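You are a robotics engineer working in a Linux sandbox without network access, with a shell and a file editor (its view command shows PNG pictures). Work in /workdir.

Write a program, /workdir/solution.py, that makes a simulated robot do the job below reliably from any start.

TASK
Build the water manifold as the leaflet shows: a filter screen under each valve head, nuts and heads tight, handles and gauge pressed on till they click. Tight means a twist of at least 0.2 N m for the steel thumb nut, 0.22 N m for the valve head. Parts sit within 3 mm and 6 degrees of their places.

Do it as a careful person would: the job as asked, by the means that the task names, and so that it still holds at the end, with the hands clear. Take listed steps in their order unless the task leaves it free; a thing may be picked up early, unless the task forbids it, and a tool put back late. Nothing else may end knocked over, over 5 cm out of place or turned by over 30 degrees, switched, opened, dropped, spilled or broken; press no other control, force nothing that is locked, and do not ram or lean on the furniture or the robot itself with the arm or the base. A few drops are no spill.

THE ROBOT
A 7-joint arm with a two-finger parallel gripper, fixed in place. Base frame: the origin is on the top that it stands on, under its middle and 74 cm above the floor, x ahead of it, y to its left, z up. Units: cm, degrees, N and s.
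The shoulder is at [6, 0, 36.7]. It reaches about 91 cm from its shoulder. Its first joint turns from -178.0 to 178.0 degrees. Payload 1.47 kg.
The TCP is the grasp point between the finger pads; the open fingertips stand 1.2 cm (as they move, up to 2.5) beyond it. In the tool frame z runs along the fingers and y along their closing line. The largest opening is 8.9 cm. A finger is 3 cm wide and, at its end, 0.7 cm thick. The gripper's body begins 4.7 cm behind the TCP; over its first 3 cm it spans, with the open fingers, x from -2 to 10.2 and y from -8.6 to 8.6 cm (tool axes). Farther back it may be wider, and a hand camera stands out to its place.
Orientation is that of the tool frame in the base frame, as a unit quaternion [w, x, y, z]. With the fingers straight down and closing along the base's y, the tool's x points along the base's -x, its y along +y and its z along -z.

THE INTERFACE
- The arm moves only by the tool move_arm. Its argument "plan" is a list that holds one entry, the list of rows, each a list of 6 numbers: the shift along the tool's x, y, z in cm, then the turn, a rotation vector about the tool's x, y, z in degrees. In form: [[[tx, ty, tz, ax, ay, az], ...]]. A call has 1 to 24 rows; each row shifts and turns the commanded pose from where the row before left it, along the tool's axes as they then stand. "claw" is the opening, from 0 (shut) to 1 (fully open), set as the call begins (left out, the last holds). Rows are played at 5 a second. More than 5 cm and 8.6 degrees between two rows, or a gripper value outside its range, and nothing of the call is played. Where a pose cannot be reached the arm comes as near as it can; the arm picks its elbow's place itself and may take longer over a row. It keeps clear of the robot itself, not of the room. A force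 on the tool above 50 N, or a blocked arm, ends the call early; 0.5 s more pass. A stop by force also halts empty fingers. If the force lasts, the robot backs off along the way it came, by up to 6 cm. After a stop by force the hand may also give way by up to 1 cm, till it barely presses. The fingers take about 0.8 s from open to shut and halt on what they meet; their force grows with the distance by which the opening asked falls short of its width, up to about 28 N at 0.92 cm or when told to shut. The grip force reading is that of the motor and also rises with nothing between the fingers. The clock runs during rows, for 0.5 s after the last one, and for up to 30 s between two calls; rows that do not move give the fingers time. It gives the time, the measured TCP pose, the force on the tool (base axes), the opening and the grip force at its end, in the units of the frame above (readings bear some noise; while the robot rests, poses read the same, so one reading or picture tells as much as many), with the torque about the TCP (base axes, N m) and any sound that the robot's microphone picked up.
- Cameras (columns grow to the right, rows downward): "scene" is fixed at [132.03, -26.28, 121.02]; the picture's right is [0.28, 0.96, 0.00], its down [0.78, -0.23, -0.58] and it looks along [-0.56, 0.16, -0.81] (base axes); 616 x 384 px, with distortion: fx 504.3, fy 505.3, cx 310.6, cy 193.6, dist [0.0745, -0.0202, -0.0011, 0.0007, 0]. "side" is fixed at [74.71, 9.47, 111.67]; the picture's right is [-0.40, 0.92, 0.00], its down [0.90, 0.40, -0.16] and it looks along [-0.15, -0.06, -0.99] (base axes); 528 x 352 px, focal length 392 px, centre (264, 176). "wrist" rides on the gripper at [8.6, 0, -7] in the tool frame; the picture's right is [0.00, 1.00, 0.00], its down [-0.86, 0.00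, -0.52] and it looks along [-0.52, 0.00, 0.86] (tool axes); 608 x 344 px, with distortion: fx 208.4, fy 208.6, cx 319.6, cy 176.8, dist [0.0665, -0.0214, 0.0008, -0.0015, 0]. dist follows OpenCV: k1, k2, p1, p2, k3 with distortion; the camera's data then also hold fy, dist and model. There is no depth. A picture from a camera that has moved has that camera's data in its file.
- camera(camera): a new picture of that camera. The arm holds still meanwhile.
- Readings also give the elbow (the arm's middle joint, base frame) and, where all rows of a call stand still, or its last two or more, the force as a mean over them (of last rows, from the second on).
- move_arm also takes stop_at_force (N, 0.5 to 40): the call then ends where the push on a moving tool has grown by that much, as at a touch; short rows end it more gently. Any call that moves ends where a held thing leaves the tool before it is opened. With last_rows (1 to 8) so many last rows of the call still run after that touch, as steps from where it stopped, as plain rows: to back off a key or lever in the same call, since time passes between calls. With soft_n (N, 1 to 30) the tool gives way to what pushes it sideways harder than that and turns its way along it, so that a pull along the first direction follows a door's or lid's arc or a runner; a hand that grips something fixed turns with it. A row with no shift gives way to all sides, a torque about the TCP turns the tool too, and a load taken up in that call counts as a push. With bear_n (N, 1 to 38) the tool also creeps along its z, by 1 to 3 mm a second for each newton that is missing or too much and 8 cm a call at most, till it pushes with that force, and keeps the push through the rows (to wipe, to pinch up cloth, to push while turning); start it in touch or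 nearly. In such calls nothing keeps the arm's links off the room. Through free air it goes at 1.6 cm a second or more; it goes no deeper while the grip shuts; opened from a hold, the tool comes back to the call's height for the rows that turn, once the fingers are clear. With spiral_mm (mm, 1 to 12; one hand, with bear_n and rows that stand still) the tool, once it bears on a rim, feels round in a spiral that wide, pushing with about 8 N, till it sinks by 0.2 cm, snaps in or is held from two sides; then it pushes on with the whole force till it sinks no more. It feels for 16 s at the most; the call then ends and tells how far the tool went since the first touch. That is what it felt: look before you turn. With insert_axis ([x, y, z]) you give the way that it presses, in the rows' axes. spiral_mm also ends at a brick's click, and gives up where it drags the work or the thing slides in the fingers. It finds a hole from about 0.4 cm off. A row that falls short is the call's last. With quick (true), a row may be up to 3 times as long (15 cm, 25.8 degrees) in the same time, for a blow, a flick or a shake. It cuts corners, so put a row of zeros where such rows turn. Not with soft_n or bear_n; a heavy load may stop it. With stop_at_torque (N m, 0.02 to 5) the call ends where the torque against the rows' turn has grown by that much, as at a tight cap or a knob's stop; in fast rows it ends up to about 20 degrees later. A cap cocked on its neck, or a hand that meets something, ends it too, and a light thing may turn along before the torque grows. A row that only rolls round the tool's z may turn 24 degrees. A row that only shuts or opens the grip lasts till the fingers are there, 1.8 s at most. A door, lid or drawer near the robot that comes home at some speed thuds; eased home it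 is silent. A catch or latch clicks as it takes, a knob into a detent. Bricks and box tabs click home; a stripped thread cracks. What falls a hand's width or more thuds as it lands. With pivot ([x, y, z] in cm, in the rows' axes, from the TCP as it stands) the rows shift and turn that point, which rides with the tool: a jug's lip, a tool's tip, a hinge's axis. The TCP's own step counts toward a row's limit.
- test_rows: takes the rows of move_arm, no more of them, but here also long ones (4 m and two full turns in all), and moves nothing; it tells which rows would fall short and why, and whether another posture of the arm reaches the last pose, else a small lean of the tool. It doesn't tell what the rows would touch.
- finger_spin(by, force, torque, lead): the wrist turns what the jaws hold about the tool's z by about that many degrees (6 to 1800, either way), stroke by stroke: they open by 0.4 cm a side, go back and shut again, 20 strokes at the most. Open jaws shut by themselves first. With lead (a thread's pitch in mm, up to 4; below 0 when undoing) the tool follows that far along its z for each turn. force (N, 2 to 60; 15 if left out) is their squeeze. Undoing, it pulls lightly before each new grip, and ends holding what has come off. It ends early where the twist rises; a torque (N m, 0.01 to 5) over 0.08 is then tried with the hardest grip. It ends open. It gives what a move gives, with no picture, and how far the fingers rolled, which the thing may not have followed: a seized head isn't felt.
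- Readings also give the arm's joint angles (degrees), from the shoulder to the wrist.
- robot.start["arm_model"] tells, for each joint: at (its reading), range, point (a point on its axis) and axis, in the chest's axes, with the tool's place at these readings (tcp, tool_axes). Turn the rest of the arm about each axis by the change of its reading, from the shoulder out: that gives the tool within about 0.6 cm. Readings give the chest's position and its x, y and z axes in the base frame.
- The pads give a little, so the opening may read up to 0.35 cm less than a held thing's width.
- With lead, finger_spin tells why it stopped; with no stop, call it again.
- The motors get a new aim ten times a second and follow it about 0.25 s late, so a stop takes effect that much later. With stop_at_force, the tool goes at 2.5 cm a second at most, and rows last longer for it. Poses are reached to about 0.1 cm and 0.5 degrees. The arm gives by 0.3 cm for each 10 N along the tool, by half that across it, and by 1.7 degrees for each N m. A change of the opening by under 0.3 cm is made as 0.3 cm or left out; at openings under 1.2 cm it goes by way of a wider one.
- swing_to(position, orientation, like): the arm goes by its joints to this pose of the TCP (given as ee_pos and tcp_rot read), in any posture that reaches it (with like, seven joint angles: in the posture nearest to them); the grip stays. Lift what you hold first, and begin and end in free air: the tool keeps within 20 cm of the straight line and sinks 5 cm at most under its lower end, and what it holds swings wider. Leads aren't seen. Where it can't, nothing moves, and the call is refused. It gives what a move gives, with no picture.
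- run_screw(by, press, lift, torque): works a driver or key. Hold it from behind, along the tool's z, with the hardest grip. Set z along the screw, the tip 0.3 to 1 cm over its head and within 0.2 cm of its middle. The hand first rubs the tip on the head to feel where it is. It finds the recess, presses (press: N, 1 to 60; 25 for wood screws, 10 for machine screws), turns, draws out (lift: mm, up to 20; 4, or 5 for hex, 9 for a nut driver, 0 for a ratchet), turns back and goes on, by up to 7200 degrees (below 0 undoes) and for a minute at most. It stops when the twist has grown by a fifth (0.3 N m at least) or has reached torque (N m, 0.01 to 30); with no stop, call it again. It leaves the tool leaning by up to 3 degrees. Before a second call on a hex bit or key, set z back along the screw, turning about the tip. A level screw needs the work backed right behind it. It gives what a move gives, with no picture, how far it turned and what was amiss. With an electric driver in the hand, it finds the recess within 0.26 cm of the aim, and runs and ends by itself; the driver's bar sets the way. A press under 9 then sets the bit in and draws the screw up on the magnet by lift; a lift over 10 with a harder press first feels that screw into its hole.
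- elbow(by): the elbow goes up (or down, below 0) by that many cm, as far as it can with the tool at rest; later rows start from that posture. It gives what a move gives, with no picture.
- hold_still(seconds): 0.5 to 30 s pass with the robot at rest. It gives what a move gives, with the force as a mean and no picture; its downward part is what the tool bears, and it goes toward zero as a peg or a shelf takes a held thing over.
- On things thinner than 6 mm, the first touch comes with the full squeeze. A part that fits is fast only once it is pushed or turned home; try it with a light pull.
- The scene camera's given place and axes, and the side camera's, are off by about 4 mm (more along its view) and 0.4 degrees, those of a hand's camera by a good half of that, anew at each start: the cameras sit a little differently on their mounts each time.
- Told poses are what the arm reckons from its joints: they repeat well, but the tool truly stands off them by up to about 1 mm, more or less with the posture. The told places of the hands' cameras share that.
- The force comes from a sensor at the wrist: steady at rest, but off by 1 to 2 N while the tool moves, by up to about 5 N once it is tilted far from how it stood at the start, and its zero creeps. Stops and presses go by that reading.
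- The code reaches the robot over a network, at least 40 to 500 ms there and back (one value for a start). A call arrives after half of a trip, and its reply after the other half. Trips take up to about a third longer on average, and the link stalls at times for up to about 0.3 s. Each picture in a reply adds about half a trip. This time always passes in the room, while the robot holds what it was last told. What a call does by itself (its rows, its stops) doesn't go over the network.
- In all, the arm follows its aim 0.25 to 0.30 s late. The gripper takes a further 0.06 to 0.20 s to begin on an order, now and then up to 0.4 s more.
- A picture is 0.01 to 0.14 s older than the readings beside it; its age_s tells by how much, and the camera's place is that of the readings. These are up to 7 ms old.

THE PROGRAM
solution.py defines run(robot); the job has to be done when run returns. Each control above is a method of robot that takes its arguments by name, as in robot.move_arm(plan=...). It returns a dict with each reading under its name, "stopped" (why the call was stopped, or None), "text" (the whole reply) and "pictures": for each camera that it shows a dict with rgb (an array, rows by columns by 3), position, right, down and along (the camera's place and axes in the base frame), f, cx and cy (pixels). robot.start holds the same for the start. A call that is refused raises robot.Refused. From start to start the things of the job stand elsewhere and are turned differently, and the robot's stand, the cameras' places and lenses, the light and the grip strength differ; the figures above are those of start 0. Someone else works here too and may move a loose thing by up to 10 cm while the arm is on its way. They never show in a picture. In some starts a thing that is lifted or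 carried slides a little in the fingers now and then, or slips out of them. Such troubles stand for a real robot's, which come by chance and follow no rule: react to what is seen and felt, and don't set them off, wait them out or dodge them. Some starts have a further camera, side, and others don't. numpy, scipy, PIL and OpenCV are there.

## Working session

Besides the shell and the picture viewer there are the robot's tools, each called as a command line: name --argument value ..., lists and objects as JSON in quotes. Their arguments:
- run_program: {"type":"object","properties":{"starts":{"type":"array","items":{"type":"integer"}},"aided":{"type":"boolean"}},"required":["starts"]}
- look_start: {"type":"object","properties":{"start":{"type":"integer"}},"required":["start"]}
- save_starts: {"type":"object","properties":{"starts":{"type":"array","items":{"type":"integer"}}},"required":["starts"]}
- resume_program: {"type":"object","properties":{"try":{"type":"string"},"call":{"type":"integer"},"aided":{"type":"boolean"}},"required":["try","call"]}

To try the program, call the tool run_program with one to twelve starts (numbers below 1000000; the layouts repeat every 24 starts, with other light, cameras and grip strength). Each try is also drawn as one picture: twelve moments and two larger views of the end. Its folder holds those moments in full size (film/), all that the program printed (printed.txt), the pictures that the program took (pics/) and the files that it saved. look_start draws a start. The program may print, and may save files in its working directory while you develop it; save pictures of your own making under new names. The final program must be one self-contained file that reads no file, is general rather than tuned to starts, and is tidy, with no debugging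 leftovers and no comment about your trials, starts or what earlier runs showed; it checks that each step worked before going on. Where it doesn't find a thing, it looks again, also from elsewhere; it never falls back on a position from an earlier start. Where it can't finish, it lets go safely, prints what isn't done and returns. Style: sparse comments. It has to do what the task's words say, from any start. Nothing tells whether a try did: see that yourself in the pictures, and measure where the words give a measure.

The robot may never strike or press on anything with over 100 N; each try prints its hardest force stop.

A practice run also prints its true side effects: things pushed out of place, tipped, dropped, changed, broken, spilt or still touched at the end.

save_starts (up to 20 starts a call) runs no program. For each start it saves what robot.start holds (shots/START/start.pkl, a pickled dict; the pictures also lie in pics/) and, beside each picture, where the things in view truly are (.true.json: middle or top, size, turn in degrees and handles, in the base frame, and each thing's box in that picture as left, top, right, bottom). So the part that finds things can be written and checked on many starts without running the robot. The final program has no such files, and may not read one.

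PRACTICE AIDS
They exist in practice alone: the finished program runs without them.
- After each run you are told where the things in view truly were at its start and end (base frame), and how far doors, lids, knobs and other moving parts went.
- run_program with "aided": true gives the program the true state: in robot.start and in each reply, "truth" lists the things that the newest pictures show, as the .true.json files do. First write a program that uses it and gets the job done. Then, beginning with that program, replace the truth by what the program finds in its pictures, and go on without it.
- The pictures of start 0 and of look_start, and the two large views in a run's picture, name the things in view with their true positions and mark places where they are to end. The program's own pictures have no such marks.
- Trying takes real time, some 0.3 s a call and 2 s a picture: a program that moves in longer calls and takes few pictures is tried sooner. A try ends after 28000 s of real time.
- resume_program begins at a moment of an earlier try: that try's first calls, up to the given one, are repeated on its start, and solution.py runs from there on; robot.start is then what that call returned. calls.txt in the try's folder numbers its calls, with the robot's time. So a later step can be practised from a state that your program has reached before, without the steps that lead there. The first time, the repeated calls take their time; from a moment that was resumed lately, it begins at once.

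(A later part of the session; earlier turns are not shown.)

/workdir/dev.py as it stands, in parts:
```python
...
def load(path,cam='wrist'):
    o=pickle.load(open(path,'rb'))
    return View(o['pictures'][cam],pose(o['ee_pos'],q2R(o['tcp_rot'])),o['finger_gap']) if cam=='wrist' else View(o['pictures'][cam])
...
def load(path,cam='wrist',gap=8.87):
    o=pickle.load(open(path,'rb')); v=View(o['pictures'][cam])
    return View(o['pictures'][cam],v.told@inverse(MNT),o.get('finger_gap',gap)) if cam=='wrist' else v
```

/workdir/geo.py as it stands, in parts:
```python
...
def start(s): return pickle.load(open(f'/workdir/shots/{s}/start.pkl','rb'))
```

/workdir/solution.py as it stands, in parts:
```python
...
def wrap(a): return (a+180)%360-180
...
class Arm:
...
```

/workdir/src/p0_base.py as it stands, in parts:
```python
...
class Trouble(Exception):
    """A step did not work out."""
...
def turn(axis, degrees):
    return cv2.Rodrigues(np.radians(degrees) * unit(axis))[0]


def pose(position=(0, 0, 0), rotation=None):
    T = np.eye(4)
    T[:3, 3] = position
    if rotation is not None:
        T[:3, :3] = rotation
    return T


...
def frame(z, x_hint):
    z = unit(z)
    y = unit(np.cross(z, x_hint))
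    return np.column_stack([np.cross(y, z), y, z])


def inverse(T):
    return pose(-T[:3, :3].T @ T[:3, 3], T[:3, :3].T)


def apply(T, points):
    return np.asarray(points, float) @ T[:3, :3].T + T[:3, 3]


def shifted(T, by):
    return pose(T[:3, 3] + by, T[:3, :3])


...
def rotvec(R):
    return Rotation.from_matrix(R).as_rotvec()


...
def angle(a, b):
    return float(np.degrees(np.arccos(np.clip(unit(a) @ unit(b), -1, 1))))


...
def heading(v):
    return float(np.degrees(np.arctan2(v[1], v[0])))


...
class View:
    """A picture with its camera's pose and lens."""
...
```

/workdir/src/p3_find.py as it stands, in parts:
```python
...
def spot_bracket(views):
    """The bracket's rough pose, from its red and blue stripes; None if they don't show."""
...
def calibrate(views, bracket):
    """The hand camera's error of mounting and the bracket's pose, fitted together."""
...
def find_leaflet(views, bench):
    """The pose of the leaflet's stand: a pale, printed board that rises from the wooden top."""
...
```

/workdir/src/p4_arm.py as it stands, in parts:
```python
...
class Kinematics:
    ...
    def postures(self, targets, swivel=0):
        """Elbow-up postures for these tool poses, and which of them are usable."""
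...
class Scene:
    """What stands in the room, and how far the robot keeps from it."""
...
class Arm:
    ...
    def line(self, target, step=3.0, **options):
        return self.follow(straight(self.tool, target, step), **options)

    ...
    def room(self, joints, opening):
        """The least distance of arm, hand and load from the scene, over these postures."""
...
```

```bash
cd /workdir; cat > src/p5_look.py <<'E'


# ---------------------------------------------------------------- looking

def joint_time(a, b):
    """About the seconds that the arm takes between postures."""
    return (np.abs(a - b) / np.array([25, 25, 40, 35, 43, 43, 43])).max(-1)


def downward(yaw):
    return turn(Z, yaw) @ frame(-Z, X)


class Eyes:
    """Takes pictures and keeps the scene up to date."""

    def __init__(self, robot, arm, scene):
        self.robot, self.arm, self.scene = robot, arm, scene
        self.mount_error = np.eye(4)

    def snap(self):
        view = View(self.robot.camera(camera="wrist")["pictures"]["wrist"], self.arm.tool, self.arm.opening)
        view.pose = view.told @ self.mount_error
        keep_view(self, view)  #DEV
        return view

    def go_to_any(self, tools, costs):
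        joints, usable = self.arm.kin.postures(tools)
        costs = np.asarray(costs) + joint_time(joints, self.arm.joints) + np.abs(joints[:, 4]) / 40
        opening = None if self.arm.load else WIDEST
        free = (i for i in np.argsort(costs) if usable[i] and self.arm.room(joints[i], WIDEST) > 2.2)
        return any(self.arm.travel(joints[i], opening) for i in itertools.islice(free, 4))

    def look_at(self, point, reach, slant=0, side=None):
        """A picture from about this far and this slant, if wanted from a given side; None if out of reach."""
        tools, costs = [], []
        for lean, bearing, yaw in itertools.product((0, 15, 30, 45), range(0, 360, 45), range(0, 360, 30)):
            tilt = turn(turn(Z, bearing) @ Y, lean)
            tools.append(pose(point + reach * tilt @ Z, tilt @ downward(yaw)) @ inverse(CAMERA_MOUNT))
            costs.append(abs(lean - slant) / 8 + angle(tools[-1][:3, 2], -Z) / 40
                         + (0 if side is None else abs(wrap(bearing - side)) / 20))
        return self.snap() if self.go_to_any(tools, costs) else None

    def search_bracket(self):
        views = [View(p) for name, p in self.robot.start["pictures"].items() if name != "wrist"]
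        bracket = spot_bracket(views)
        for bearing in (-45, 0, 45, 90, -90):
            if bracket is not None:
                break
            place = SHOULDER + turn(Z, bearing) @ [45, 0, 0]
            if self.go_to_any([pose(place, downward(bearing + a)) for a in (-90, 0, 90)], 0):
                views = views[-3:] + [self.snap(), View(self.robot.camera(camera="scene")["pictures"]["scene"])]
                bracket = spot_bracket(views[-2:])
        if bracket is None:
            raise Trouble("the bracket is nowhere to be seen")
        return bracket, views

    def survey(self):
        arm, scene = self.arm, self.scene
        arm.line(shifted(arm.tool, max(0, 35 - arm.tool[2, 3]) * Z), 4.5)
        bracket, fixed = self.search_bracket()
        scene.bench = scene.bracket = bracket
        scene.leaflet = find_leaflet(fixed, bracket)
        bearing, way = heading(bracket[:3, 3] - SHOULDER), -np.sign(arm.joints[6])
        views = []
        for height, yaw in ((32, 120), (17, 90), (17, 0), (17, -90)):
            rotation = downward(bearing + way * yaw)
            tools = [pose(apply(bracket, (0, -y, height + up)), rotation) for y in (2, 7, 12) for up in (0, 5, 10)]
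            if self.go_to_any(tools, 3 * np.arange(len(tools))):
                views.append(self.snap())
            if len(views) == 1:
                scene.leaflet = find_leaflet(fixed + views, bracket)
        if len(views) < 3:
            raise Trouble("the bracket can't be looked at from above")
        self.mount_error, bracket = calibrate(views, bracket)
        scene.bench = scene.bracket = bracket
        scene.leaflet = find_leaflet(fixed + views, bracket)
        for x, y in ((24, -10), (36, -2), (-24, -10), (-34, 2)):
            views.append(self.look_at(apply(bracket, (x, y, 2)), 27))
        return [v for v in views if v is not None]
E
cat > src/devtools.py <<'E'

import pickle, time
VIEWS=[]
T0=time.time()
def keep_view(eyes,view,tag=''):
    d=dict(rgb=view.rgb,told=view.told,pose=view.pose,tool=view.tool,gap=eyes.arm.opening,joints=eyes.arm.joints,t=eyes.arm.reply['t'],focal=view.focal,centre=view.centre,dist=view.dist,bench=eyes.scene.bench,bracket=eyes.scene.bracket,leaflet=eyes.scene.leaflet,
      things=[(t.kind.name,t.pose,t.fitted) for t in eyes.scene.things],load=(eyes.scene.things.index(eyes.arm.load[0]),eyes.arm.load[1]) if eyes.arm.load else None)
    pickle.dump(d,open('w%03d.pkl'%len(VIEWS),'wb')); VIEWS.append(0)
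def note(*a):
    print(*[np.round(x,2) if isinstance(x,(np.ndarray,float)) else x for x in a],file=open('log.txt','a'))
E
cat > e3.py <<'E'
def run(robot):
    scene=Scene(); arm=Arm(robot,scene); eyes=Eyes(robot,arm,scene)
    tr=arm.travel
    def travel(goal,*a,**k):
        t=arm.reply['t']; w=time.time(); r=tr(goal,*a,**k); note('travel',r,goal.round(0),(arm.joints-goal).round(0),arm.reply['stopped'],arm.reply['t']-t,'wall',time.time()-w,time.time()-T0); return r
    arm.travel=travel
    sw=arm.swing
    def swing(q): note('  swing from',(arm.joints-q).round(0),arm.reply['text'][:150].replace('\n',';')); return sw(q)
    arm.swing=swing
    eyes.survey()
    note(eyes.mount_error[:3,3],np.degrees(rotvec(eyes.mount_error[:3,:3])),apply(scene.bracket,(0,-.5,0)),heading(scene.bracket[:3,0]))
    for x,y in [(-35,7),(-25,5),(-35,-11),(-15,-16),(3,-16),(22,-13),(40,-10),(35,5),(22,5)]:
        eyes.look_at(apply(scene.bracket,(x,y,2)),19,slant=25)
    w=time.time(); eyes.snap(); note('snap wall',time.time()-w)
    w=time.time(); robot.hold_still(seconds=5); note('hold5 wall',time.time()-w)
E
cat src/p*.py src/devtools.py e3.py > solution.py
```

```text
(no output)
```

run_program --starts '[0,14,21,23]' --aided true

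```text
start 0: the program ran to its end; ended at 61 s after 38 calls; force stops 0; side effects: none; picture: runs/008_start0/film.png
truly, at the start (base frame, cm): manifold bracket middle [51.0, -10.1, 4.5], turned 135.0 degrees; hot water bar middle [64.4, -37.9, 3.4], turned 135.0 degrees; cold water bar middle [70.1, -32.3, 3.4], turned 135.0 degrees; clamp bar middle [78.7, -30.5, 1.9], turned -135.0 degrees; clamp bar middle [81.7, -24.3, 1.9], turned 62.0 degrees; filter screen middle [68.4, -5.1, 2.5], turned 107.0 degrees; filter screen middle [33.1, -10.2, 2.5], turned 77.0 degrees; filter screen middle [40.5, 23.6, 2.5], turned -116.0 degrees; filter screen middle [28.2, 23.0, 2.5], turned -136.0 degrees; steel thumb nut middle [73.0, -9.8, 2.1], turned -165.0 degrees; steel thumb nut middle [66.4, -0.9, 2.1], turned -151.0 degrees; valve head middle [43.9, 15.5, 2.8], turned -11.0 degrees; valve head middle [40.6, 8.7, 2.8], turned 6.0 degrees; valve head middle [37.0, 19.1, 2.8], turned 30.0 degrees; valve head middle [23.5, 27.6, 1.4], turned -138.0 degrees; red valve handle middle [33.9, -1.4, 2.1], turned -55.0 degrees
truly, at the end (base frame, cm): manifold bracket middle [51.0, -10.1, 4.5], turned 135.0 degrees; hot water bar middle [64.4, -37.9, 3.4], turned 135.0 degrees; cold water bar middle [70.1, -32.3, 3.4], turned 135.0 degrees; clamp bar middle [78.7, -30.5, 1.9], turned -135.0 degrees; clamp bar middle [81.7, -24.3, 1.9], turned 62.0 degrees; filter screen middle [68.4, -5.1, 2.5], turned 107.0 degrees; filter screen middle [33.1, -10.2, 2.5], turned 77.0 degrees; filter screen middle [40.5, 23.6, 2.5], turned -116.0 degrees; filter screen middle [28.2, 23.0, 2.5], turned -136.0 degrees; steel thumb nut middle [73.0, -9.8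, 2.1], turned -165.0 degrees; steel thumb nut middle [66.4, -0.9, 2.1], turned -151.0 degrees; valve head middle [43.9, 15.5, 2.8], turned -11.0 degrees; valve head middle [40.6, 8.7, 2.8], turned 6.0 degrees; valve head middle [37.0, 19.1, 2.8], turned 30.0 degrees; valve head middle [23.5, 27.6, 1.4], turned -138.0 degrees; red valve handle middle [33.9, -1.4, 2.1], turned -55.0 degrees

start 14: the program ran to its end; ended at 60 s after 39 calls; force stops 0; side effects: none; picture: runs/008_start14/film.png
truly, at the start (base frame, cm): manifold bracket middle [34.7, -30.0, 4.5], turned 92.0 degrees; hot water bar middle [25.7, -59.5, 3.4], turned 92.0 degrees; cold water bar middle [33.7, -59.3, 3.4], turned 92.0 degrees; clamp bar middle [41.2, -63.9, 1.9], turned -178.0 degrees; clamp bar middle [49.1, -69.7, 1.9], turned 175.0 degrees; filter screen middle [53.1, 5.1, 1.3], turned 105.0 degrees; filter screen middle [20.5, -23.6, 2.5], turned 40.0 degrees; filter screen middle [19.6, -0.9, 2.5], turned 90.0 degrees; filter screen middle [45.3, 16.1, 1.3], turned -97.0 degrees; steel thumb nut middle [54.7, -56.7, 1.2], turned -86.0 degrees; steel thumb nut middle [54.4, -35.2, 1.2], turned 102.0 degrees; valve head middle [48.5, -14.7, 2.8], turned -178.0 degrees; valve head middle [36.3, 0.2, 2.8], turned -163.0 degrees; valve head middle [49.4, -29.8, 2.8], turned 63.0 degrees; valve head middle [29.8, 9.2, 2.8], turned -150.0 degrees; red valve handle middle [25.2, -11.8, 2.1], turned 92.0 degrees
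truly, at the end (base frame, cm): manifold bracket middle [34.7, -30.0, 4.5], turned 92.0 degrees; hot water bar middle [25.7, -59.5, 3.4], turned 92.0 degrees; cold water bar middle [33.7, -59.3, 3.4], turned 92.0 degrees; clamp bar middle [41.2, -63.9, 1.9], turned -178.0 degrees; clamp bar middle [49.1, -69.7, 1.9], turned 175.0 degrees; filter screen middle [53.1, 5.1, 1.3], turned 105.0 degrees; filter screen middle [19.6, -0.9, 2.5], turned 90.0 degrees; filter screen middle [45.3, 16.1, 1.3], turned -97.0 degrees; steel thumb nut middle [54.7, -56.7, 1.2], turned -86.0 degrees; steel thumb nut middle [54.4, -35.2, 1.2], turned 102.0 degrees; valve head middle [48.5, -14.7, 2.8], turned -178.0 degrees; valve head middle [36.3, 0.2, 2.8], turned -163.0 degrees; valve head middle [49.4, -29.8, 2.8], turned 63.0 degrees; valve head middle [29.8, 9.2, 2.8], turned -150.0 degrees; red valve handle middle [25.2, -11.8, 2.1], turned 92.0 degrees; red valve handle middle [24.8, 1.2, 2.1], turned 92.0 degrees

start 21: the program ran to its end; ended at 71 s after 38 calls; force stops 0; side effects: none; picture: runs/008_start21/film.png
truly, at the start (base frame, cm): manifold bracket middle [52.2, 5.8, 4.5], turned 134.0 degrees; hot water bar middle [65.3, -22.2, 3.4], turned 134.0 degrees; cold water bar middle [71.0, -16.6, 3.4], turned 134.0 degrees; clamp bar middle [77.2, -12.6, 1.9], turned 41.0 degrees; clamp bar middle [86.7, -10.0, 1.9], turned 18.0 degrees; filter screen middle [65.3, 16.4, 2.5], turned 107.0 degrees; filter screen middle [43.8, 45.1, 0.7], turned -45.0 degrees; filter screen middle [54.5, 30.6, 0.7], turned -46.0 degrees; filter screen middle [29.3, 33.9, 2.5], turned -39.0 degrees; steel thumb nut middle [65.4, -31.1, 1.2], turned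 -46.0 degrees; steel thumb nut middle [71.1, 5.4, 2.1], turned -94.0 degrees; valve head middle [66.3, 9.6, 2.8], turned -49.0 degrees; valve head middle [43.4, 36.8, 2.8], turned 122.0 degrees; valve head middle [38.3, 27.0, 2.8], turned -16.0 degrees; valve head middle [28.4, 44.8, 1.6], turned -72.0 degrees; red valve handle middle [32.9, 12.9, 2.1], turned 134.0 degrees
truly, at the end (base frame, cm): manifold bracket middle [52.2, 5.8, 4.5], turned 134.0 degrees; hot water bar middle [65.3, -22.2, 3.4], turned 134.0 degrees; cold water bar middle [71.0, -16.6, 3.4], turned 134.0 degrees; clamp bar middle [77.2, -12.6, 1.9], turned 41.0 degrees; clamp bar middle [86.7, -10.0, 1.9], turned 18.0 degrees; filter screen middle [65.3, 16.4, 2.5], turned 107.0 degrees; filter screen middle [43.8, 45.1, 0.7], turned -45.0 degrees; filter screen middle [54.5, 30.6, 0.7], turned -46.0 degrees; filter screen middle [29.3, 33.9, 2.5], turned -39.0 degrees; steel thumb nut middle [65.4, -31.1, 1.2], turned -46.0 degrees; steel thumb nut middle [71.1, 5.4, 2.1], turned -94.0 degrees; valve head middle [66.3, 9.6, 2.8], turned -49.0 degrees; valve head middle [43.4, 36.8, 2.8], turned 122.0 degrees; valve head middle [38.3, 27.0, 2.8], turned -16.0 degrees; valve head middle [28.4, 44.8, 1.6], turned -72.0 degrees; red valve handle middle [32.9, 12.9, 2.1], turned 134.0 degrees

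start 23: the program ran to its end; ended at 64 s after 38 calls; force stops 0; side effects: none; picture: runs/008_start23/film.png
truly, at the start (base frame, cm): manifold bracket middle [48.6, -7.4, 4.5], turned 136.0 degrees; hot water bar middle [62.8, -34.8, 3.4], turned 136.0 degrees; cold water bar middle [78.6, -37.9, 3.0], turned -36.0 degrees; clamp bar middle [76.9, -27.0, 1.9], turned -134.0 degrees; clamp bar middle [80.4, -23.4, 1.9], turned -134.0 degrees; filter screen middle [49.9, 15.3, 2.5], turned -126.0 degrees; filter screen middle [46.8, 18.4, 2.5], turned -124.0 degrees; filter screen middle [59.3, 1.4, 2.5], turned 160.0 degrees; filter screen middle [33.6, 29.3, 2.5], turned 6.0 degrees; steel thumb nut middle [70.2, -6.7, 2.1], turned -73.0 degrees; steel thumb nut middle [78.4, -12.5, 2.1], turned 7.0 degrees; valve head middle [36.0, 6.1, 3.7], turned 136.0 degrees; valve head middle [38.2, 12.4, 2.8], turned 144.0 degrees; valve head middle [40.0, 21.3, 2.8], turned -149.0 degrees; valve head middle [21.1, 13.4, 2.8], turned 41.0 degrees; red valve handle middle [31.1, 0.4, 2.1], turned -150.0 degrees
truly, at the end (base frame, cm): manifold bracket middle [48.6, -7.4, 4.5], turned 136.0 degrees; hot water bar middle [62.8, -34.8, 3.4], turned 136.0 degrees; cold water bar middle [78.6, -37.9, 3.0], turned -36.0 degrees; clamp bar middle [76.9, -27.0, 1.9], turned -134.0 degrees; clamp bar middle [80.4, -23.4, 1.9], turned -134.0 degrees; filter screen middle [49.9, 15.3, 2.5], turned -126.0 degrees; filter screen middle [46.8, 18.4, 2.5], turned -124.0 degrees; filter screen middle [59.3, 1.4, 2.5], turned 160.0 degrees; filter screen middle [33.6, 29.3, 2.5], turned 6.0 degrees; steel thumb nut middle [70.2, -6.7, 2.1], turned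 -73.0 degrees; steel thumb nut middle [78.4, -12.5, 2.1], turned 7.0 degrees; valve head middle [36.0, 6.1, 3.7], turned 136.0 degrees; valve head middle [38.2, 12.4, 2.8], turned 144.0 degrees; valve head middle [40.0, 21.3, 2.8], turned -149.0 degrees; valve head middle [21.1, 13.4, 2.8], turned 41.0 degrees; red valve handle middle [31.1, 0.4, 2.1], turned -150.0 degrees
```

```bash
cd /workdir; ls runs; cat runs/007*/log.txt runs/008*/log.txt; ls -l --time-style=full-iso runs/*/log.txt
```

```text
004_start0
005_start0
006_start0
008_start0
008_start14
008_start21
008_start23
travel True [ -11.   -1.   -0.  119.   -0.   62. -118.] [ 21.  -0. -21.  -0.   0.   0.  -0.] None 6.8 wall 3.67 10.71
travel True [-11.  13.  -0. 130.  -0.  38. -88.] [ 21.   1. -20.   0.   7.  -0.  -5.] None 4.2 wall 2.23 16.23
travel True [-11.  13.  -0. 130.  -0.  38.   2.] [ 34.   3. -34.  -1.  14.   2. -10.] None 3.4 wall 1.94 18.72
  swing from [ 51.   8. -51.  -1.  25.   3. -19.] t: 18.6;ee_pos: [51.35, -9.1, 17.11];tcp_rot: [0.004, -0.62, 0.784, 0.002];force: [0.2, -0.1, -0.2];ft_torque: [0.03, 0.03, 0.0];finger_gap: 8.87;gras
travel True [-11.  13.  -0. 130.  -0.  38.  92.] [ 1.  0. -1. -0.  0.  0.  0.] None 5.3 wall 2.92 22.31
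travel True [ 32.  21.  -0. 115. -14.  73. 160.] [-6. -0.  7.  1. -3.  0.  2.] None 6.9 wall 3.55 34.06
travel True [ 56.   1.  -0. 142. -18.  65. 158.] [-19.  -0.  19.   0.   0.   0.  -0.] None 1.8 wall 0.99 35.77
travel True [-10.  41.  -0.  90. -42.  36.  82.] [ 4.  0. -5.  1.  5. -2. -3.] None 4.4 wall 2.44 38.96
travel True [-24.  46.  -0.  83. -37.  31.  65.] [ 2. -0. -3.  0.  3. -1. -2.] None 2.1 wall 1.09 40.82
[ 0.24 -0.07 -0.04] [-0.13  0.04 -0.22] [ 50.95 -10.02   0.  ] 134.54
travel True [-32.  70.  -0.  44.  -2.  58.  91.] [ 0. -1.  0.  1. -1. -1.  1.] None 2.9 wall 1.47 42.92
travel True [-29.  54.  -0.  71.  -1.  54.  62.] [-6.  1.  9. -1. -8.  1.  4.] None 2.1 wall 1.11 44.64
travel True [-20.  68.  -0.  54.  -6.  35.  80.] [-2. -0.  3.  0. -5. -0.  3.] None 1.9 wall 1.01 46.28
travel True [-9. 56. -0. 69. -1. 55. 82.] [-6.  0.  9.  0. -8.  0.  4.] None 2.1 wall 1.13 48.09
travel True [  1.  44.   0.  88.   3.  63. 115.] [-4.  0.  5. -0. -5.  0.  3.] None 1.8 wall 0.98 49.81
travel True [ 21.  19.  -0. 132.  -6.  36.  84.] [-19.   1.  19.  -0. -11.   1.   8.] None 2.7 wall 1.48 51.86
travel True [ 46.   4.  -0. 156.  -2.  21. 138.] [-26.   0.  25.   0.  -6.   0.   4.] None 2.2 wall 1.13 53.58
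travel True [ 30.   2.   0. 158.   1.  43. 113.] [-19.  -0.  19.   0.  -0.  -0.   0.] None 1.7 wall 0.96 55.37
travel True [  2.  -9.  -0. 172.  -4.  17.  95.] [-3. -0.  4. -0.  2.  1. -2.] None 1.7 wall 0.83 56.8
snap wall 0.48
hold5 wall 2.9
travel True [-45.  -7.  -0. 126.   0.  61. 122.] [-14.  -0.  14.  -0.   2.  -0.  -1.] None 5.7 wall 3.24 10.61
travel True [-45.   8.  -0. 136.  -0.  36.  92.] [-12.   0.  12.  -0.  -2.   0.   2.] None 4.1 wall 2.1 16.56
travel True [-45.   8.  -0. 136.  -0.  36.   2.] [-22.   1.  22.  -0.  -6.   1.   4.] None 3.2 wall 1.82 18.93
travel True [-45.   8.  -0. 136.  -0.  36. -88.] [-33.   1.  33.   0.  -9.   0.   6.] None 3.2 wall 1.73 21.26
  swing from [-50.  11.  54.   1. -23.  -3.  19.] t: 24.3;ee_pos: [45.57, -8.98, 18.56];tcp_rot: [-0.232, 0.483, 0.833, 0.134];force: [1.0, -0.7, 0.7];ft_torque: [0.01, 0.11, 0.06];finger_gap: 8.88;gr
travel True [ -23.   18.    0.  118.   19.   70. -154.] [-0. -0.  0. -0.  0.  0. -0.] None 9.2 wall 5.16 34.2
travel True [  -2.    8.    0.  133.   15.   68. -161.] [-10.   0.  11.   0.  -1.  -1.   1.] None 1.9 wall 1.05 35.79
travel True [ -67.   50.    0.   70.   33.   68. -112.] [  9.   1. -16.  -1.  12.   4.  -4.] None 4.2 wall 2.28 38.59
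travel True [ -78.   47.    0.   77.   38.   56. -100.] [ 12.   2. -19.  -2.  15.   7.  -6.] None 1.6 wall 0.86 40.13
[0.1  0.02 0.24] [0.03 0.11 0.12] [ 34.75 -30.05   0.  ] 91.5
travel True [-71.  60.   0.  60.   1.  59. -71.] [ 16.   4. -31.  -1.  31.   4. -12.] None 1.7 wall 0.89 41.57
travel True [-66.  42.   0.  94.   1.  44. -67.] [ 28.   6. -35.  -1.  34.   6. -20.] None 1.6 wall 0.86 42.99
  swing from [ 22.   5. -29.  -3.  46.   6. -26.] t: 38.9;ee_pos: [45.79, -61.45, 10.66];tcp_rot: [0.174, 0.98, 0.048, 0.082];force: [0.1, -0.1, -0.5];ft_torque: [0.02, 0.0, -0.01];finger_gap: 8.88;gr
travel True [-57.  55.  -0.  80.  -5.  23. -59.] [-0.  0.  0.  0. -0. -0.  0.] None 3.5 wall 1.85 45.35
travel True [-45.  47.   0.  84.   1.  48. -45.] [-2. -0.  2.  0. -2. -0.  1.] None 1.6 wall 0.88 46.81
travel True [-31.  29.   0. 117.   1.  33. -32.] [-3.  0.  3.  0. -3.  0.  2.] None 2.0 wall 1.11 48.45
travel True [-11.  15.   0. 139.   1.  24. -11.] [-6.  0.  6.  0. -4.  0.  3.] None 1.9 wall 1.02 50.0
travel True [ 15.  12.  -0. 145.  -1.  22.  16.] [-12.   0.  11.  -0.  -7.   0.   5.] None 1.7 wall 0.9 51.45
travel True [ 13.  -8.  -0. 169. -10.  26.  80.] [-8. -0.  8.  0.  3. -1. -3.] None 2.4 wall 1.46 53.67
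travel True [-24.  -7.   0. 168.   6.  27. 119.] [ 6.  0. -7. -0. -1.  0.  1.] None 3.7 wall 2.21 56.41
snap wall 0.46
hold5 wall 3.16
travel True [  8.   1.   0. 116.   0.  62. 121.] [ 2.  0. -2. -0. -0.  0.  0.] None 6.6 wall 3.5 10.85
travel True [  8.  15.   0. 127.   0.  38.  91.] [ 0. -0. -0.  0. -0. -0. -0.] None 4.5 wall 2.37 17.37
travel True [  8.  15.   0. 127.   0.  38.   1.] [-11.   0.  11.  -0.  -4.   0.   3.] None 3.8 wall 1.99 19.98
travel True [  8.  15.   0. 127.   0.  38. -89.] [-23.   1.  23.  -0. -10.   1.   7.] None 3.7 wall 1.96 22.68
  swing from [-33.   9.  44.   0. -26.  -1.  18.] t: 27.5;ee_pos: [46.0, 29.62, 18.47];tcp_rot: [-0.268, -0.001, 0.963, -0.001];force: [0.0, -0.2, -0.3];ft_torque: [0.05, 0.01, -0.02];finger_gap: 8.88
travel True [  30.   36.    0.   90.   15.   82. -156.] [-2.  0.  2. -0. -1. -0.  1.] None 9.7 wall 5.62 35.81
travel True [  49.   26.    0.  106.   10.   78. -166.] [-11.   1.  12.  -0.  -5.  -0.   4.] None 2.4 wall 1.2 37.65
travel True [-15.  46.   0.  79.  38.  53. -98.] [ 10.   1. -15.  -1.  12.   5.  -5.] None 6.1 wall 3.14 41.47
travel True [ -29.   57.    0.   59.   34.   68. -103.] [  8.   1. -16.  -1.  14.   5.  -5.] None 2.4 wall 1.2 43.5
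[ 0.12 -0.03  0.09] [-0.21  0.11  0.02] [52.14  5.79  0.  ] 133.9
travel True [ -20.   61.    0.   59.    1.   60. -111.] [ 14.   3. -27.  -1.  27.   4. -11.] None 3.0 wall 1.42 45.63
travel True [ -14.   43.    0.   91.    2.   46. -105.] [ 22.   4. -27.  -1.  26.   4. -15.] None 2.2 wall 1.07 47.54
travel True [ -8.  69.  -0.  49.  -0.  47. -72.] [ 13.   3. -29.  -2.  34.   4. -12.] None 2.5 wall 1.33 49.54
travel True [  5.  57.   0.  66.   1.  57. -85.] [ 15.   3. -26.  -1.  26.   4. -11.] None 2.6 wall 1.34 51.57
travel True [  21.   43.   -0.   90.   -4.   54. -125.] [ 14.   1. -18.   1.  16.  -0. -10.] None 3.0 wall 1.57 54.02
travel True [  39.   31.   -0.  111.   -1.   45. -108.] [ 16.   1. -17.  -1.  13.   2.  -9.] None 2.5 wall 1.13 55.91
travel True [  59.   23.    0.  126.    2.   31. -122.] [ 8.  0. -7.  0.  6.  0. -4.] None 2.6 wall 1.25 58.0
travel True [  58.    2.    0.  159.    3.   20. -125.] [ 7.  0. -7.  0.  1. -1. -1.] None 2.1 wall 1.03 59.7
travel True [  35.    1.    0.  160.    2.   20. -147.] [ 17.   0. -17.  -0.   0.   1.  -0.] None 3.0 wall 1.36 61.7
snap wall 0.58
hold5 wall 3.04
  swing from [ 47.  -2. -45.  -0.  -5.   0.   4.] t: 7.4;ee_pos: [49.88, -6.62, 32.05];tcp_rot: [0.0, 0.579, 0.816, 0.0];force: [0.1, -0.3, -0.1];ft_torque: [0.04, 0.01, 0.0];finger_gap: 8.87;grasp_fo
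travel True [  -9.   -4.   -0.  123.   -0.   61. -118.] [ 4. -0. -4.  0. -0. -0.  0.] None 8.1 wall 4.89 12.09
travel True [ -9.  10.  -0. 134.  -0.  36. -88.] [ 4.  0. -4. -0.  1.  0. -1.] None 4.0 wall 2.11 17.58
travel True [ -9.  10.  -0. 134.  -0.  36.   2.] [ 13.   0. -13.   0.   4.  -0.  -3.] None 3.3 wall 1.95 20.22
travel True [ -9.  10.  -0. 134.  -0.  36.  92.] [ 22.   1. -22.   0.   7.   0.  -5.] None 3.4 wall 1.94 22.8
travel True [ 44.  11.  -0. 129. -24.  65. 149.] [ 5. -0. -6.  0.  1. -1. -1.] None 6.3 wall 3.3 33.49
travel True [ 62.   1.  -0. 142. -15.  66. 162.] [-4.  0.  4. -0.  0.  0.  0.] None 1.8 wall 1.03 35.29
travel True [ -2.  50.  -0.  71. -35.  63. 105.] [ 11.   1. -18.   1.  15.  -4.  -7.] None 4.5 wall 2.49 38.37
travel True [-16.  53.  -0.  66. -36.  57.  93.] [ 12.   2. -19.   1.  18.  -4.  -8.] None 2.0 wall 1.01 40.13
[-0.07  0.01  0.35] [0.35 0.15 0.16] [48.63 -7.35  0.  ] 136.24
travel True [-31.  60.  -0.  63.  -3.  50.  93.] [ 5.  0. -8.  0.  9. -0. -4.] None 3.0 wall 1.64 42.39
travel True [-27.  48.  -0.  83.  -1.  49.  64.] [-0. -0.  0.  0. -0. -0. -0.] None 2.7 wall 1.54 44.58
travel True [-18.  60.  -0.  69.  -8.  28.  85.] [ 3.  0. -4. -0.  7.  0. -4.] None 2.0 wall 1.2 46.41
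travel True [-6. 49. -0. 80. -1. 50. 84.] [-0. -0.  1.  1. -1. -1.  0.] None 2.0 wall 1.09 48.12
travel True [  8.  33.  -0. 108.  -7.  45.  71.] [-5.  0.  5. -1. -4.  1.  3.] None 2.1 wall 1.15 50.0
travel True [ 25.  12.  -0. 144.  -1.  22.  26.] [-24.   1.  23.  -0. -13.   1.   9.] None 2.7 wall 1.52 52.11
travel True [ 52.   5.  -0. 155.  -3.  19.  54.] [-33.   1.  32.  -1. -10.   1.   7.] None 2.6 wall 1.38 54.07
travel True [ 36.  -1.   0. 161.   5.  42. 116.] [-22.  -0.  22.   0.   1.  -0.  -1.] None 3.3 wall 1.68 56.51
travel True [  4.  -1.   0. 161.   6.  36. 115.] [-6.  0.  6.  0.  0. -0. -0.] None 2.7 wall 1.62 58.74
snap wall 0.52
hold5 wall 3.14
-rw-r--r-- 1 agent agent 2117 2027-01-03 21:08:02.952497299 +0000 runs/008_start0/log.txt
-rw-r--r-- 1 agent agent 2357 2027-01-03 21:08:05.162287878 +0000 runs/008_start14/log.txt
-rw-r--r-- 1 agent agent 2213 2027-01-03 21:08:10.116497601 +0000 runs/008_start21/log.txt
-rw-r--r-- 1 agent agent 2109 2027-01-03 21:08:07.556497493 +0000 runs/008_start23/log.txtcat: 'runs/007*/log.txt': No such file or directory
```

```bash
cd /workdir && ls -la . src runs && wc -l src/*.py
```

```text
.:
total 124
drwxr-xr-x  8 agent agent  4096 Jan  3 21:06 .
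drwxr-xr-x 22 root  root   4096 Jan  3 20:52 ..
-rw-r--r--  1 agent agent  2327 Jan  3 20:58 dev.py
-rw-r--r--  1 agent agent  1594 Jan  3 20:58 dimfit.py
-rw-r--r--  1 agent agent   550 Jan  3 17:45 e1.py
-rw-r--r--  1 agent agent  1125 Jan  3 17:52 e2.py
-rw-r--r--  1 agent agent   968 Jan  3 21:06 e3.py
-rw-r--r--  1 agent agent  3889 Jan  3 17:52 explib.py
-rw-r--r--  1 agent agent   957 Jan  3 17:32 geo.py
-rw-r--r--  1 agent agent  1421 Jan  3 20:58 m1.py
-rw-r--r--  1 agent agent  1769 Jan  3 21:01 m2.py
drwxr-xr-x  2 agent agent  4096 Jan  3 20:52 pics
drwxr-xr-x  9 agent agent  4096 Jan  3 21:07 runs
drwxr-xr-x 34 agent agent  4096 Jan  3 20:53 shots
-rw-r--r--  1 agent agent 40264 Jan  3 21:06 solution.py
drwxr-xr-x  2 agent agent  4096 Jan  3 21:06 src
drwxr-xr-x  3 agent agent  4096 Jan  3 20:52 start0
-rw-r--r--  1 agent agent   831 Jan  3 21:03 t_find.py
drwxr-xr-x  2 agent agent  4096 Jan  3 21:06 tmp
-rw-r--r--  1 agent agent   269 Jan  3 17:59 truth.py
-rw-r--r--  1 agent agent   243 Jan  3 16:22 up.py

runs:
total 36
drwxr-xr-x 9 agent agent 4096 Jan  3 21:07 .
drwxr-xr-x 8 agent agent 4096 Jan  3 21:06 ..
drwxr-xr-x 2 agent agent 4096 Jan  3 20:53 004_start0
drwxr-xr-x 2 agent agent 4096 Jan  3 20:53 005_start0
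drwxr-xr-x 2 agent agent 4096 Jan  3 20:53 006_start0
drwxr-xr-x 4 agent agent 4096 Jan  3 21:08 008_start0
drwxr-xr-x 4 agent agent 4096 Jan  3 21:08 008_start14
drwxr-xr-x 4 agent agent 4096 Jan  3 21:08 008_start21
drwxr-xr-x 4 agent agent 4096 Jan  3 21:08 008_start23

src:
total 60
drwxr-xr-x 2 agent agent  4096 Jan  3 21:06 .
drwxr-xr-x 8 agent agent  4096 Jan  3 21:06 ..
-rw-r--r-- 1 agent agent   699 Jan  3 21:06 devtools.py
-rw-r--r-- 1 agent agent  9818 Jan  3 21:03 p0_base.py
-rw-r--r-- 1 agent agent  4058 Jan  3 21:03 p1_parts.py
-rw-r--r-- 1 agent agent  3386 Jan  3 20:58 p2_fit.py
-rw-r--r-- 1 agent agent  5066 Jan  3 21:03 p3_find.py
-rw-r--r-- 1 agent agent 12387 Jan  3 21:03 p4_arm.py
-rw-r--r-- 1 agent agent  3882 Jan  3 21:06 p5_look.py
   10 src/devtools.py
  268 src/p0_base.py
   82 src/p1_parts.py
   71 src/p2_fit.py
  111 src/p3_find.py
  267 src/p4_arm.py
   80 src/p5_look.py
  889 total
```

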